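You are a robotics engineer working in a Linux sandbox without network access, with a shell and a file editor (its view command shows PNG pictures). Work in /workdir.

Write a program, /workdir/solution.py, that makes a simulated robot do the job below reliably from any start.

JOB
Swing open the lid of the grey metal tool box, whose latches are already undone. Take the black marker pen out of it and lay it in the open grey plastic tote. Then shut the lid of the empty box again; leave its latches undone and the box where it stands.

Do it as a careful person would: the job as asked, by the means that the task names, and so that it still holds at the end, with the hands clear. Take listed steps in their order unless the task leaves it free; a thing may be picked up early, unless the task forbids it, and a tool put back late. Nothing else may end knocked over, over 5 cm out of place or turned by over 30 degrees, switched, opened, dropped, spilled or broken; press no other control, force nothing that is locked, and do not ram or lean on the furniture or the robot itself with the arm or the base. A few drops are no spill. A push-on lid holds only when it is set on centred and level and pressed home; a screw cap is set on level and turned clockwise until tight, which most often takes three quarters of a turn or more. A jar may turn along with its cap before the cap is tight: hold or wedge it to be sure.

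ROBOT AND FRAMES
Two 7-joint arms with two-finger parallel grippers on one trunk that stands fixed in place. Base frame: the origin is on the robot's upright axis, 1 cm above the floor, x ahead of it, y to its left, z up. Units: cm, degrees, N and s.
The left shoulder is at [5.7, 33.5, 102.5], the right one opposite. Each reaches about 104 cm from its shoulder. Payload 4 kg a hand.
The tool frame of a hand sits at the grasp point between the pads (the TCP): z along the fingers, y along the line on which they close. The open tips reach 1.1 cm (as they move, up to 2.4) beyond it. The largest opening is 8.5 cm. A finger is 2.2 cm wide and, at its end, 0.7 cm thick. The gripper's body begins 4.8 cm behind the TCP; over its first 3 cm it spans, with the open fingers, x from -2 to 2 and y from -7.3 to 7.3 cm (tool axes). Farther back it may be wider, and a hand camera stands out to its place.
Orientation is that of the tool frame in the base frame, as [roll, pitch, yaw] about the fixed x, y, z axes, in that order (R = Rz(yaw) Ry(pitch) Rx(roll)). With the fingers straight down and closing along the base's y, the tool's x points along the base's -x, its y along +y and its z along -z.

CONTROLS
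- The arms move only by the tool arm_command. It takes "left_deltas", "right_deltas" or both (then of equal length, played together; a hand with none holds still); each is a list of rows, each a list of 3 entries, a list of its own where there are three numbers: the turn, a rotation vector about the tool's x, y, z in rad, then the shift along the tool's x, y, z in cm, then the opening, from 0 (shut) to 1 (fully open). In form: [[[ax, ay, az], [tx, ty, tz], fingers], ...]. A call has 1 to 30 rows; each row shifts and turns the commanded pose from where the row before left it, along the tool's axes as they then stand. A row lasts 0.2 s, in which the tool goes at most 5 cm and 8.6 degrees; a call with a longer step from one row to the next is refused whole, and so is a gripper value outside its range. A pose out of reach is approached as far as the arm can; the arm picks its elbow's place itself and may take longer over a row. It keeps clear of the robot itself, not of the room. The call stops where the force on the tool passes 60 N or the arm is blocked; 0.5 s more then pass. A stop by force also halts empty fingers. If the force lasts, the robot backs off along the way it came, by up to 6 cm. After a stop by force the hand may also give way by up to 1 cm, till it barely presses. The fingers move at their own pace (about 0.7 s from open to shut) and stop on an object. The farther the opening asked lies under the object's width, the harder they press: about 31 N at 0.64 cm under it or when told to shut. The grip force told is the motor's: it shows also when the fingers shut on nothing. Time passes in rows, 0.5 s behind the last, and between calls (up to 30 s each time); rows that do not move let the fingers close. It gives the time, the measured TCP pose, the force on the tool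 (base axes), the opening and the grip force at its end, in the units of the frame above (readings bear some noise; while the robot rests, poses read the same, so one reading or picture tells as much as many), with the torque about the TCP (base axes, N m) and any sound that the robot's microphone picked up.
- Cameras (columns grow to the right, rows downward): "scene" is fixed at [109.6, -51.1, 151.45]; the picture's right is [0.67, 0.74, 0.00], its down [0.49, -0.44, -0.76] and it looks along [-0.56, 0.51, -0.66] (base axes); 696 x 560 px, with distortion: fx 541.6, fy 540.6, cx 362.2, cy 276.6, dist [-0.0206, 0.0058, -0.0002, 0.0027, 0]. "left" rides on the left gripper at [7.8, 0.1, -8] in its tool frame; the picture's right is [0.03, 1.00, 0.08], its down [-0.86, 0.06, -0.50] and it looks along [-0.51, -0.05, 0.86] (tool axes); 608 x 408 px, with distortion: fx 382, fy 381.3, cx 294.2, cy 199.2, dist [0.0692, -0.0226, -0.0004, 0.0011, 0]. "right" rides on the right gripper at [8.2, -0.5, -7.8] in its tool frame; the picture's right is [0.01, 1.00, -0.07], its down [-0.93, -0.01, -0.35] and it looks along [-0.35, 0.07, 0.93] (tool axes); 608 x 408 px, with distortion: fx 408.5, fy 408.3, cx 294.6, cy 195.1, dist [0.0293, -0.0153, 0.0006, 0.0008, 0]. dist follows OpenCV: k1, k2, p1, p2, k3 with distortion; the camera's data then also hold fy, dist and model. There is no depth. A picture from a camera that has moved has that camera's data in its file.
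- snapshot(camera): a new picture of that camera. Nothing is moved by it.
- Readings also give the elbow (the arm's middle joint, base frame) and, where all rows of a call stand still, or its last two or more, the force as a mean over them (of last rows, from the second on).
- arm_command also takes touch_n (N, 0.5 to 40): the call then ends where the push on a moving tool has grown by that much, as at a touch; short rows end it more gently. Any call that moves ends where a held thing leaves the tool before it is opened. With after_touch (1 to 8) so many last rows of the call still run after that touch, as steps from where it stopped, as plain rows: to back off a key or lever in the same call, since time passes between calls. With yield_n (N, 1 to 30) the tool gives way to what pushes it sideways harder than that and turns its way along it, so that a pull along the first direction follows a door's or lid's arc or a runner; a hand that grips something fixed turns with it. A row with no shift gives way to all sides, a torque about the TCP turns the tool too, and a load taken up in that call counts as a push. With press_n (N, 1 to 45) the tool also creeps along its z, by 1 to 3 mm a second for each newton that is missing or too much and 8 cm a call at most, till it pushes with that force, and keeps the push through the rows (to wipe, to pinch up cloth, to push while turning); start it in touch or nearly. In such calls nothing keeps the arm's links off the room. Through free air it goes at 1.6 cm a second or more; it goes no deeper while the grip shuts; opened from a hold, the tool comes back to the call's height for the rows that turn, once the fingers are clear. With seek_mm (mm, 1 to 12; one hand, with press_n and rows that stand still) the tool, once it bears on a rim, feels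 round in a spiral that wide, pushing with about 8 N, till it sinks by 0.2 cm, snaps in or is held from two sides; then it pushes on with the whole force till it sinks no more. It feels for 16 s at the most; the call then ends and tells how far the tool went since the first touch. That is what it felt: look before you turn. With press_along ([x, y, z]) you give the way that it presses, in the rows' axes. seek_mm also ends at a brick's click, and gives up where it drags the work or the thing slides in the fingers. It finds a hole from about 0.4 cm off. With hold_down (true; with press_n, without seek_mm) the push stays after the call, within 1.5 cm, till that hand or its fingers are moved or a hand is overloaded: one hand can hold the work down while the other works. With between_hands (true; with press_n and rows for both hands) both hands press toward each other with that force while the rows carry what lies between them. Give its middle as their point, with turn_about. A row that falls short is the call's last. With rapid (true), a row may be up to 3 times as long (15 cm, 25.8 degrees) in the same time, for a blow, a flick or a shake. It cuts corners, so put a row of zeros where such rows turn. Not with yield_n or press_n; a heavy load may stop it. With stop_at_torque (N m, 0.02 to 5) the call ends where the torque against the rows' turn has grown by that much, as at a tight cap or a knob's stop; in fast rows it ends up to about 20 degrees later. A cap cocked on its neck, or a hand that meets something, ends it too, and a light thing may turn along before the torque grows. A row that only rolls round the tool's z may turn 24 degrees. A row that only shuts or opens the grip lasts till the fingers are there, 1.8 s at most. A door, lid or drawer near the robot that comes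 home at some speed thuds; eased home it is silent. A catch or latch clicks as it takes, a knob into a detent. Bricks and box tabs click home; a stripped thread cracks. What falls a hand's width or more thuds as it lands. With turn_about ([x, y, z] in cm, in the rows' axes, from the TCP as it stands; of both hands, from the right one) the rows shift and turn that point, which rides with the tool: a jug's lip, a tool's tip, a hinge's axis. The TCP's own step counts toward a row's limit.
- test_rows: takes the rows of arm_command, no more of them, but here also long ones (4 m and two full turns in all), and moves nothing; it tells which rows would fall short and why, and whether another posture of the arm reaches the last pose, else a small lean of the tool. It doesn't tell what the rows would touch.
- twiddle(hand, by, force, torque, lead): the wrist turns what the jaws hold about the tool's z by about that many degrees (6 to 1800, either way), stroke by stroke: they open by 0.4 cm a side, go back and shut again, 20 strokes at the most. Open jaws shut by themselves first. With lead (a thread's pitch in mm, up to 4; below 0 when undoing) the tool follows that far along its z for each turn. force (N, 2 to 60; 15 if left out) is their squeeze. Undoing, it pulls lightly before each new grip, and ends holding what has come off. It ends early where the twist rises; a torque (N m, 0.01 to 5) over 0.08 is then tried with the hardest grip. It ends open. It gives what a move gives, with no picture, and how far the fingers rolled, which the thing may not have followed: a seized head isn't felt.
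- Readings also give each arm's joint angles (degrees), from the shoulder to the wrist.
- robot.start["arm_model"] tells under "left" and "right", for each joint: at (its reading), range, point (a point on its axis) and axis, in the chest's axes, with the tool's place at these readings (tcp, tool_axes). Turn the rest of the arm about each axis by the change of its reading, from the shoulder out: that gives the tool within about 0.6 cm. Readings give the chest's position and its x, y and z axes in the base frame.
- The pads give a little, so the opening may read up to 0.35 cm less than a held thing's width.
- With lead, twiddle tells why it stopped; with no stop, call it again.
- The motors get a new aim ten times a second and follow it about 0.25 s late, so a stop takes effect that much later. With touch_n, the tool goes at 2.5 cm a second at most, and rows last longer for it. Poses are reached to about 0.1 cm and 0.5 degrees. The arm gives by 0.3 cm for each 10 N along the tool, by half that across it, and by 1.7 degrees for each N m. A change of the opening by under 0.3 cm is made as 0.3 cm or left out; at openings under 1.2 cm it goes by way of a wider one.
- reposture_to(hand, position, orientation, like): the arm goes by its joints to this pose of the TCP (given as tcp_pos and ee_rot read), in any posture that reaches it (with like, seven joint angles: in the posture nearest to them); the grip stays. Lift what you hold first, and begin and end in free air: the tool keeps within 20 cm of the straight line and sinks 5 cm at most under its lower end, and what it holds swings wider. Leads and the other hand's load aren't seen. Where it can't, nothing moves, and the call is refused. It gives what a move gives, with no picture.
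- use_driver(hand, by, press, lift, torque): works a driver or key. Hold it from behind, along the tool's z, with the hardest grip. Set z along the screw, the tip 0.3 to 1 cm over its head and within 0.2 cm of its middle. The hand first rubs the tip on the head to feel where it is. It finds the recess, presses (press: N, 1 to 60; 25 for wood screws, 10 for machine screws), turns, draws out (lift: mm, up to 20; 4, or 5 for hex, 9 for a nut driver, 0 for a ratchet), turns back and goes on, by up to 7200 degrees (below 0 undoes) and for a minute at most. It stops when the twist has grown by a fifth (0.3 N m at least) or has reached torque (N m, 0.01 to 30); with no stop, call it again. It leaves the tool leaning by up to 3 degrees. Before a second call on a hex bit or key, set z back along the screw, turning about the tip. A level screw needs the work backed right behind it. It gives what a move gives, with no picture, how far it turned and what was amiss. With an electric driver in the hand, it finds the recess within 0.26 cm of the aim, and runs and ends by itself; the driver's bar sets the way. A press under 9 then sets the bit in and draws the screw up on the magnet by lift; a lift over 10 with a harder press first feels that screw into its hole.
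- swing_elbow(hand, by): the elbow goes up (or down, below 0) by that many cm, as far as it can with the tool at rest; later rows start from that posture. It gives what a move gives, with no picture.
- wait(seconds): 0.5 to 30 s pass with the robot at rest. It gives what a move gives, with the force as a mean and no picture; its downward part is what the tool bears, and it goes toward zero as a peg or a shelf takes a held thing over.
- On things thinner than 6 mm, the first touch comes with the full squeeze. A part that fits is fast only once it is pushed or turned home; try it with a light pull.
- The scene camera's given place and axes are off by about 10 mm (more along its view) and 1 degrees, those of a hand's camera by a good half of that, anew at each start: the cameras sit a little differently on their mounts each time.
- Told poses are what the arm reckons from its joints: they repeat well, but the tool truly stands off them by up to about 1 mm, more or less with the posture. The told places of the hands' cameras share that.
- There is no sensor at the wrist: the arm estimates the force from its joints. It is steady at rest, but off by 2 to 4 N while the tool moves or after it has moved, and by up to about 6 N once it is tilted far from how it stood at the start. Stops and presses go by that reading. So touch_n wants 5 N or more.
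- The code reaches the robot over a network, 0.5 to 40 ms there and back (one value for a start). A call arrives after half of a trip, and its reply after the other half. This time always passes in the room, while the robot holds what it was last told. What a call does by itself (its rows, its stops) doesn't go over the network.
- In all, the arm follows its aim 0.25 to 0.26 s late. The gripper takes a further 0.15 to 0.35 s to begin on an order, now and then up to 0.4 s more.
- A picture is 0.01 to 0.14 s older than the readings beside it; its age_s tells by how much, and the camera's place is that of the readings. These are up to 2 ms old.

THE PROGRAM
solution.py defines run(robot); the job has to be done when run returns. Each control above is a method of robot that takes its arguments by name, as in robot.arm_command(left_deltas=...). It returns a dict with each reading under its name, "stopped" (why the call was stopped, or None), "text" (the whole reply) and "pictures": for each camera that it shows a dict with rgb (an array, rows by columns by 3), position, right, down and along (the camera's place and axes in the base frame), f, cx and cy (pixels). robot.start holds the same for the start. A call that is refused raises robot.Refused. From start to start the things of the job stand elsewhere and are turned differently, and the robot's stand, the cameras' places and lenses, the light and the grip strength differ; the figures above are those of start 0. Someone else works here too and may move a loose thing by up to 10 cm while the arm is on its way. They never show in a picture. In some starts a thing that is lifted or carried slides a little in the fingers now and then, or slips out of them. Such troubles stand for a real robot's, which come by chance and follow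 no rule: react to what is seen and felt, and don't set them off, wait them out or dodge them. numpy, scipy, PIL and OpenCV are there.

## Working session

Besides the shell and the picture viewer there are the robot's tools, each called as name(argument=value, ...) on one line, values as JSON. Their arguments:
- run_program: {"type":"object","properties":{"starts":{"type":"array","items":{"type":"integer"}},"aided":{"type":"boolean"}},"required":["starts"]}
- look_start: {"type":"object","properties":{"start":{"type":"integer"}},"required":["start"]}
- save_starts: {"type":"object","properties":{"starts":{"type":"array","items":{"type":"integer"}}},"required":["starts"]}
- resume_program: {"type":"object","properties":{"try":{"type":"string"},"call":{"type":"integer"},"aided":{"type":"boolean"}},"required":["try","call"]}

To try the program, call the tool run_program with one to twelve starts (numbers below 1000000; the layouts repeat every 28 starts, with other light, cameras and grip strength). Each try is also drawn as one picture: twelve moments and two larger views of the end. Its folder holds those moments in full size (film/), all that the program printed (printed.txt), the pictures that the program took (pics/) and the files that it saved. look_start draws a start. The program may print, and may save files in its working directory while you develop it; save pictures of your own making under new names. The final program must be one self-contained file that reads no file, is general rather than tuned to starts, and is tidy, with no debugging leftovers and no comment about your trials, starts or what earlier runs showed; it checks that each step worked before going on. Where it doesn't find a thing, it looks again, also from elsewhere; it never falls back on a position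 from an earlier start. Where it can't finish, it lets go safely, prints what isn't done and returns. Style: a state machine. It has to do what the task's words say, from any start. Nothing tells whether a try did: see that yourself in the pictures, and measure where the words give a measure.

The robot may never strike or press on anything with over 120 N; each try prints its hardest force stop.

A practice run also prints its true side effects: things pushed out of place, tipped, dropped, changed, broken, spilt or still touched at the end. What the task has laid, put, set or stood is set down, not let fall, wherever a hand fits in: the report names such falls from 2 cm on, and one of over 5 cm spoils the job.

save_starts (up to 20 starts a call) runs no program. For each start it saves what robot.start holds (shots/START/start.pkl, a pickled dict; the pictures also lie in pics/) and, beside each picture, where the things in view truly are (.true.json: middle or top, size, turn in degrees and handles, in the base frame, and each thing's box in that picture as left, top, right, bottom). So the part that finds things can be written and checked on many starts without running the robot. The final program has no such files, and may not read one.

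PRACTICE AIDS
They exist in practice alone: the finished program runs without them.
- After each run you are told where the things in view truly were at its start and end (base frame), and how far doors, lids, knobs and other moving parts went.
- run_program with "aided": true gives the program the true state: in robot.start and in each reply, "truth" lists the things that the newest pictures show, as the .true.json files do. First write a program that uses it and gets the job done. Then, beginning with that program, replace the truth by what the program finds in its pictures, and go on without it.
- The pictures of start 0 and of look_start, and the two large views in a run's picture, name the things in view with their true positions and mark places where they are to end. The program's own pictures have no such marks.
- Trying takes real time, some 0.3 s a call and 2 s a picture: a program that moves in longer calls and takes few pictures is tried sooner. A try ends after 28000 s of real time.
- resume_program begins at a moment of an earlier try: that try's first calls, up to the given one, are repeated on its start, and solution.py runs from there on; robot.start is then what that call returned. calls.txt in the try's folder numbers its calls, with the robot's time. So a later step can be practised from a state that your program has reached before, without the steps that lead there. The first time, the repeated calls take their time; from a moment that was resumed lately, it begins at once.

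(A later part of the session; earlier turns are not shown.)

View /workdir/runs/025_start124/film.png

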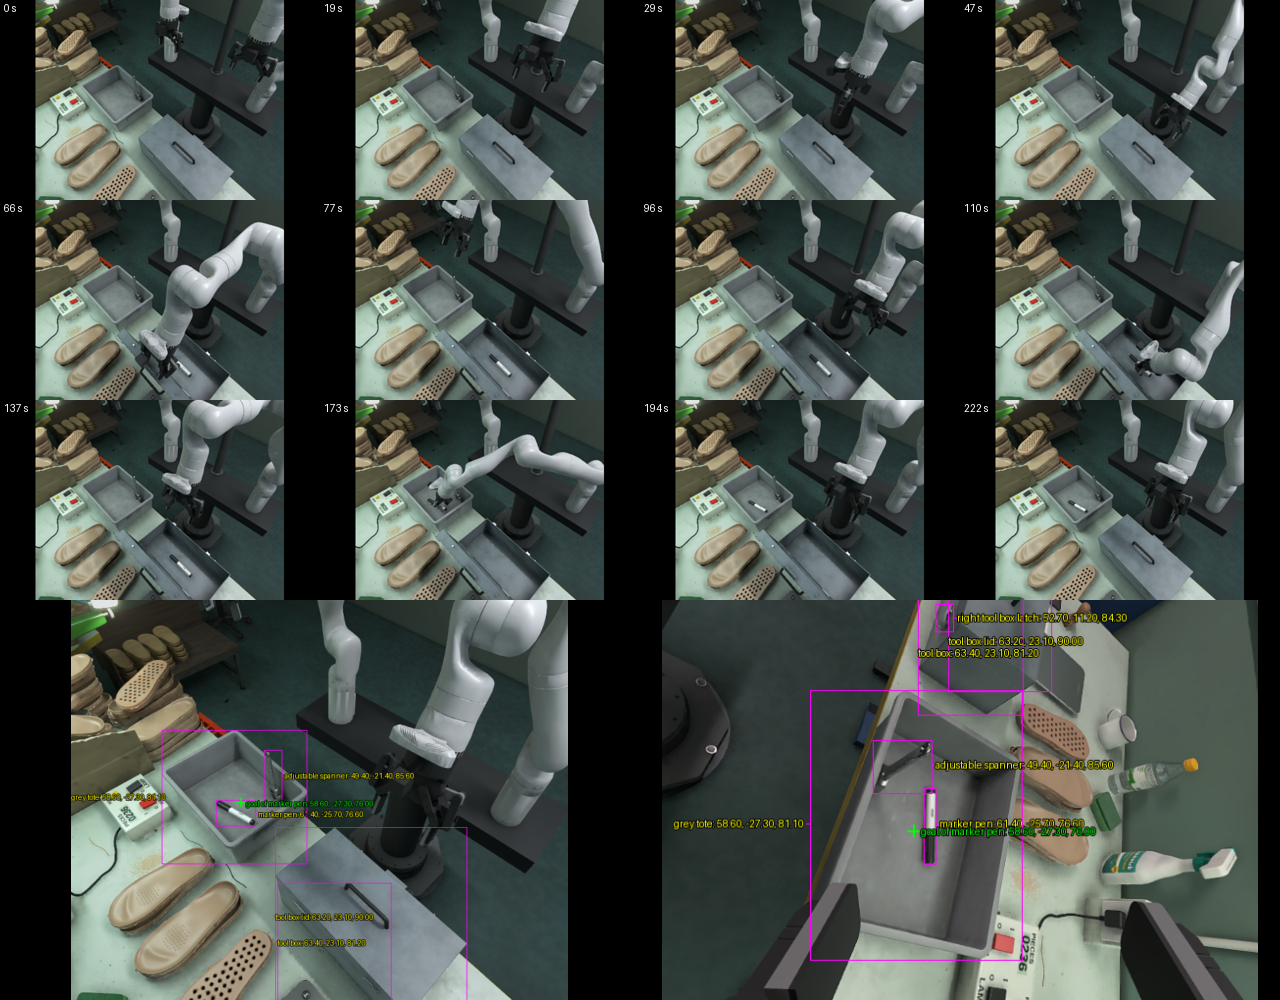

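View /workdir/runs/025_start410552/film.png

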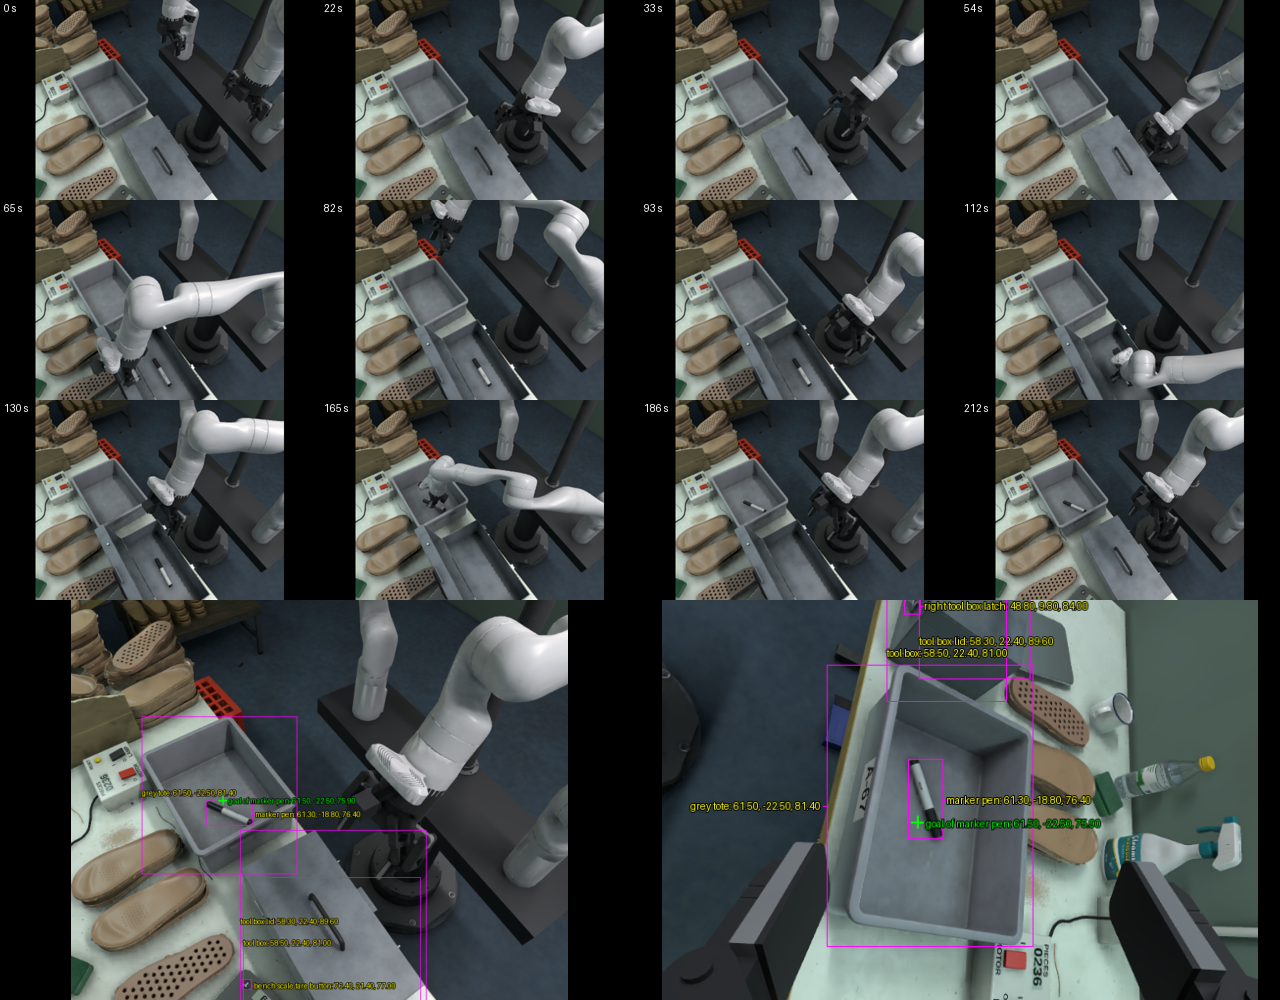

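```bash
cd /workdir && cmp solution.py dev/solution_candidate1.py && echo unchanged; grep -l "slipped" runs/02[345]_*/printed.txt; cat runs/02[345]_*/printed.txt | sort | uniq -c; grep -nE "open\(|pickle|truth|imwrite|np\.save|np\.load" solution.py
```

```text
unchanged
runs/023_start101/printed.txt
runs/023_start110/printed.txt
runs/024_start116/printed.txt
runs/024_start120/printed.txt
runs/025_start124/printed.txt
runs/025_start410552/printed.txt
     36 Done: the pen is in the tote, the lid is shut.
      6 The pen has slipped out of the fingers.
```

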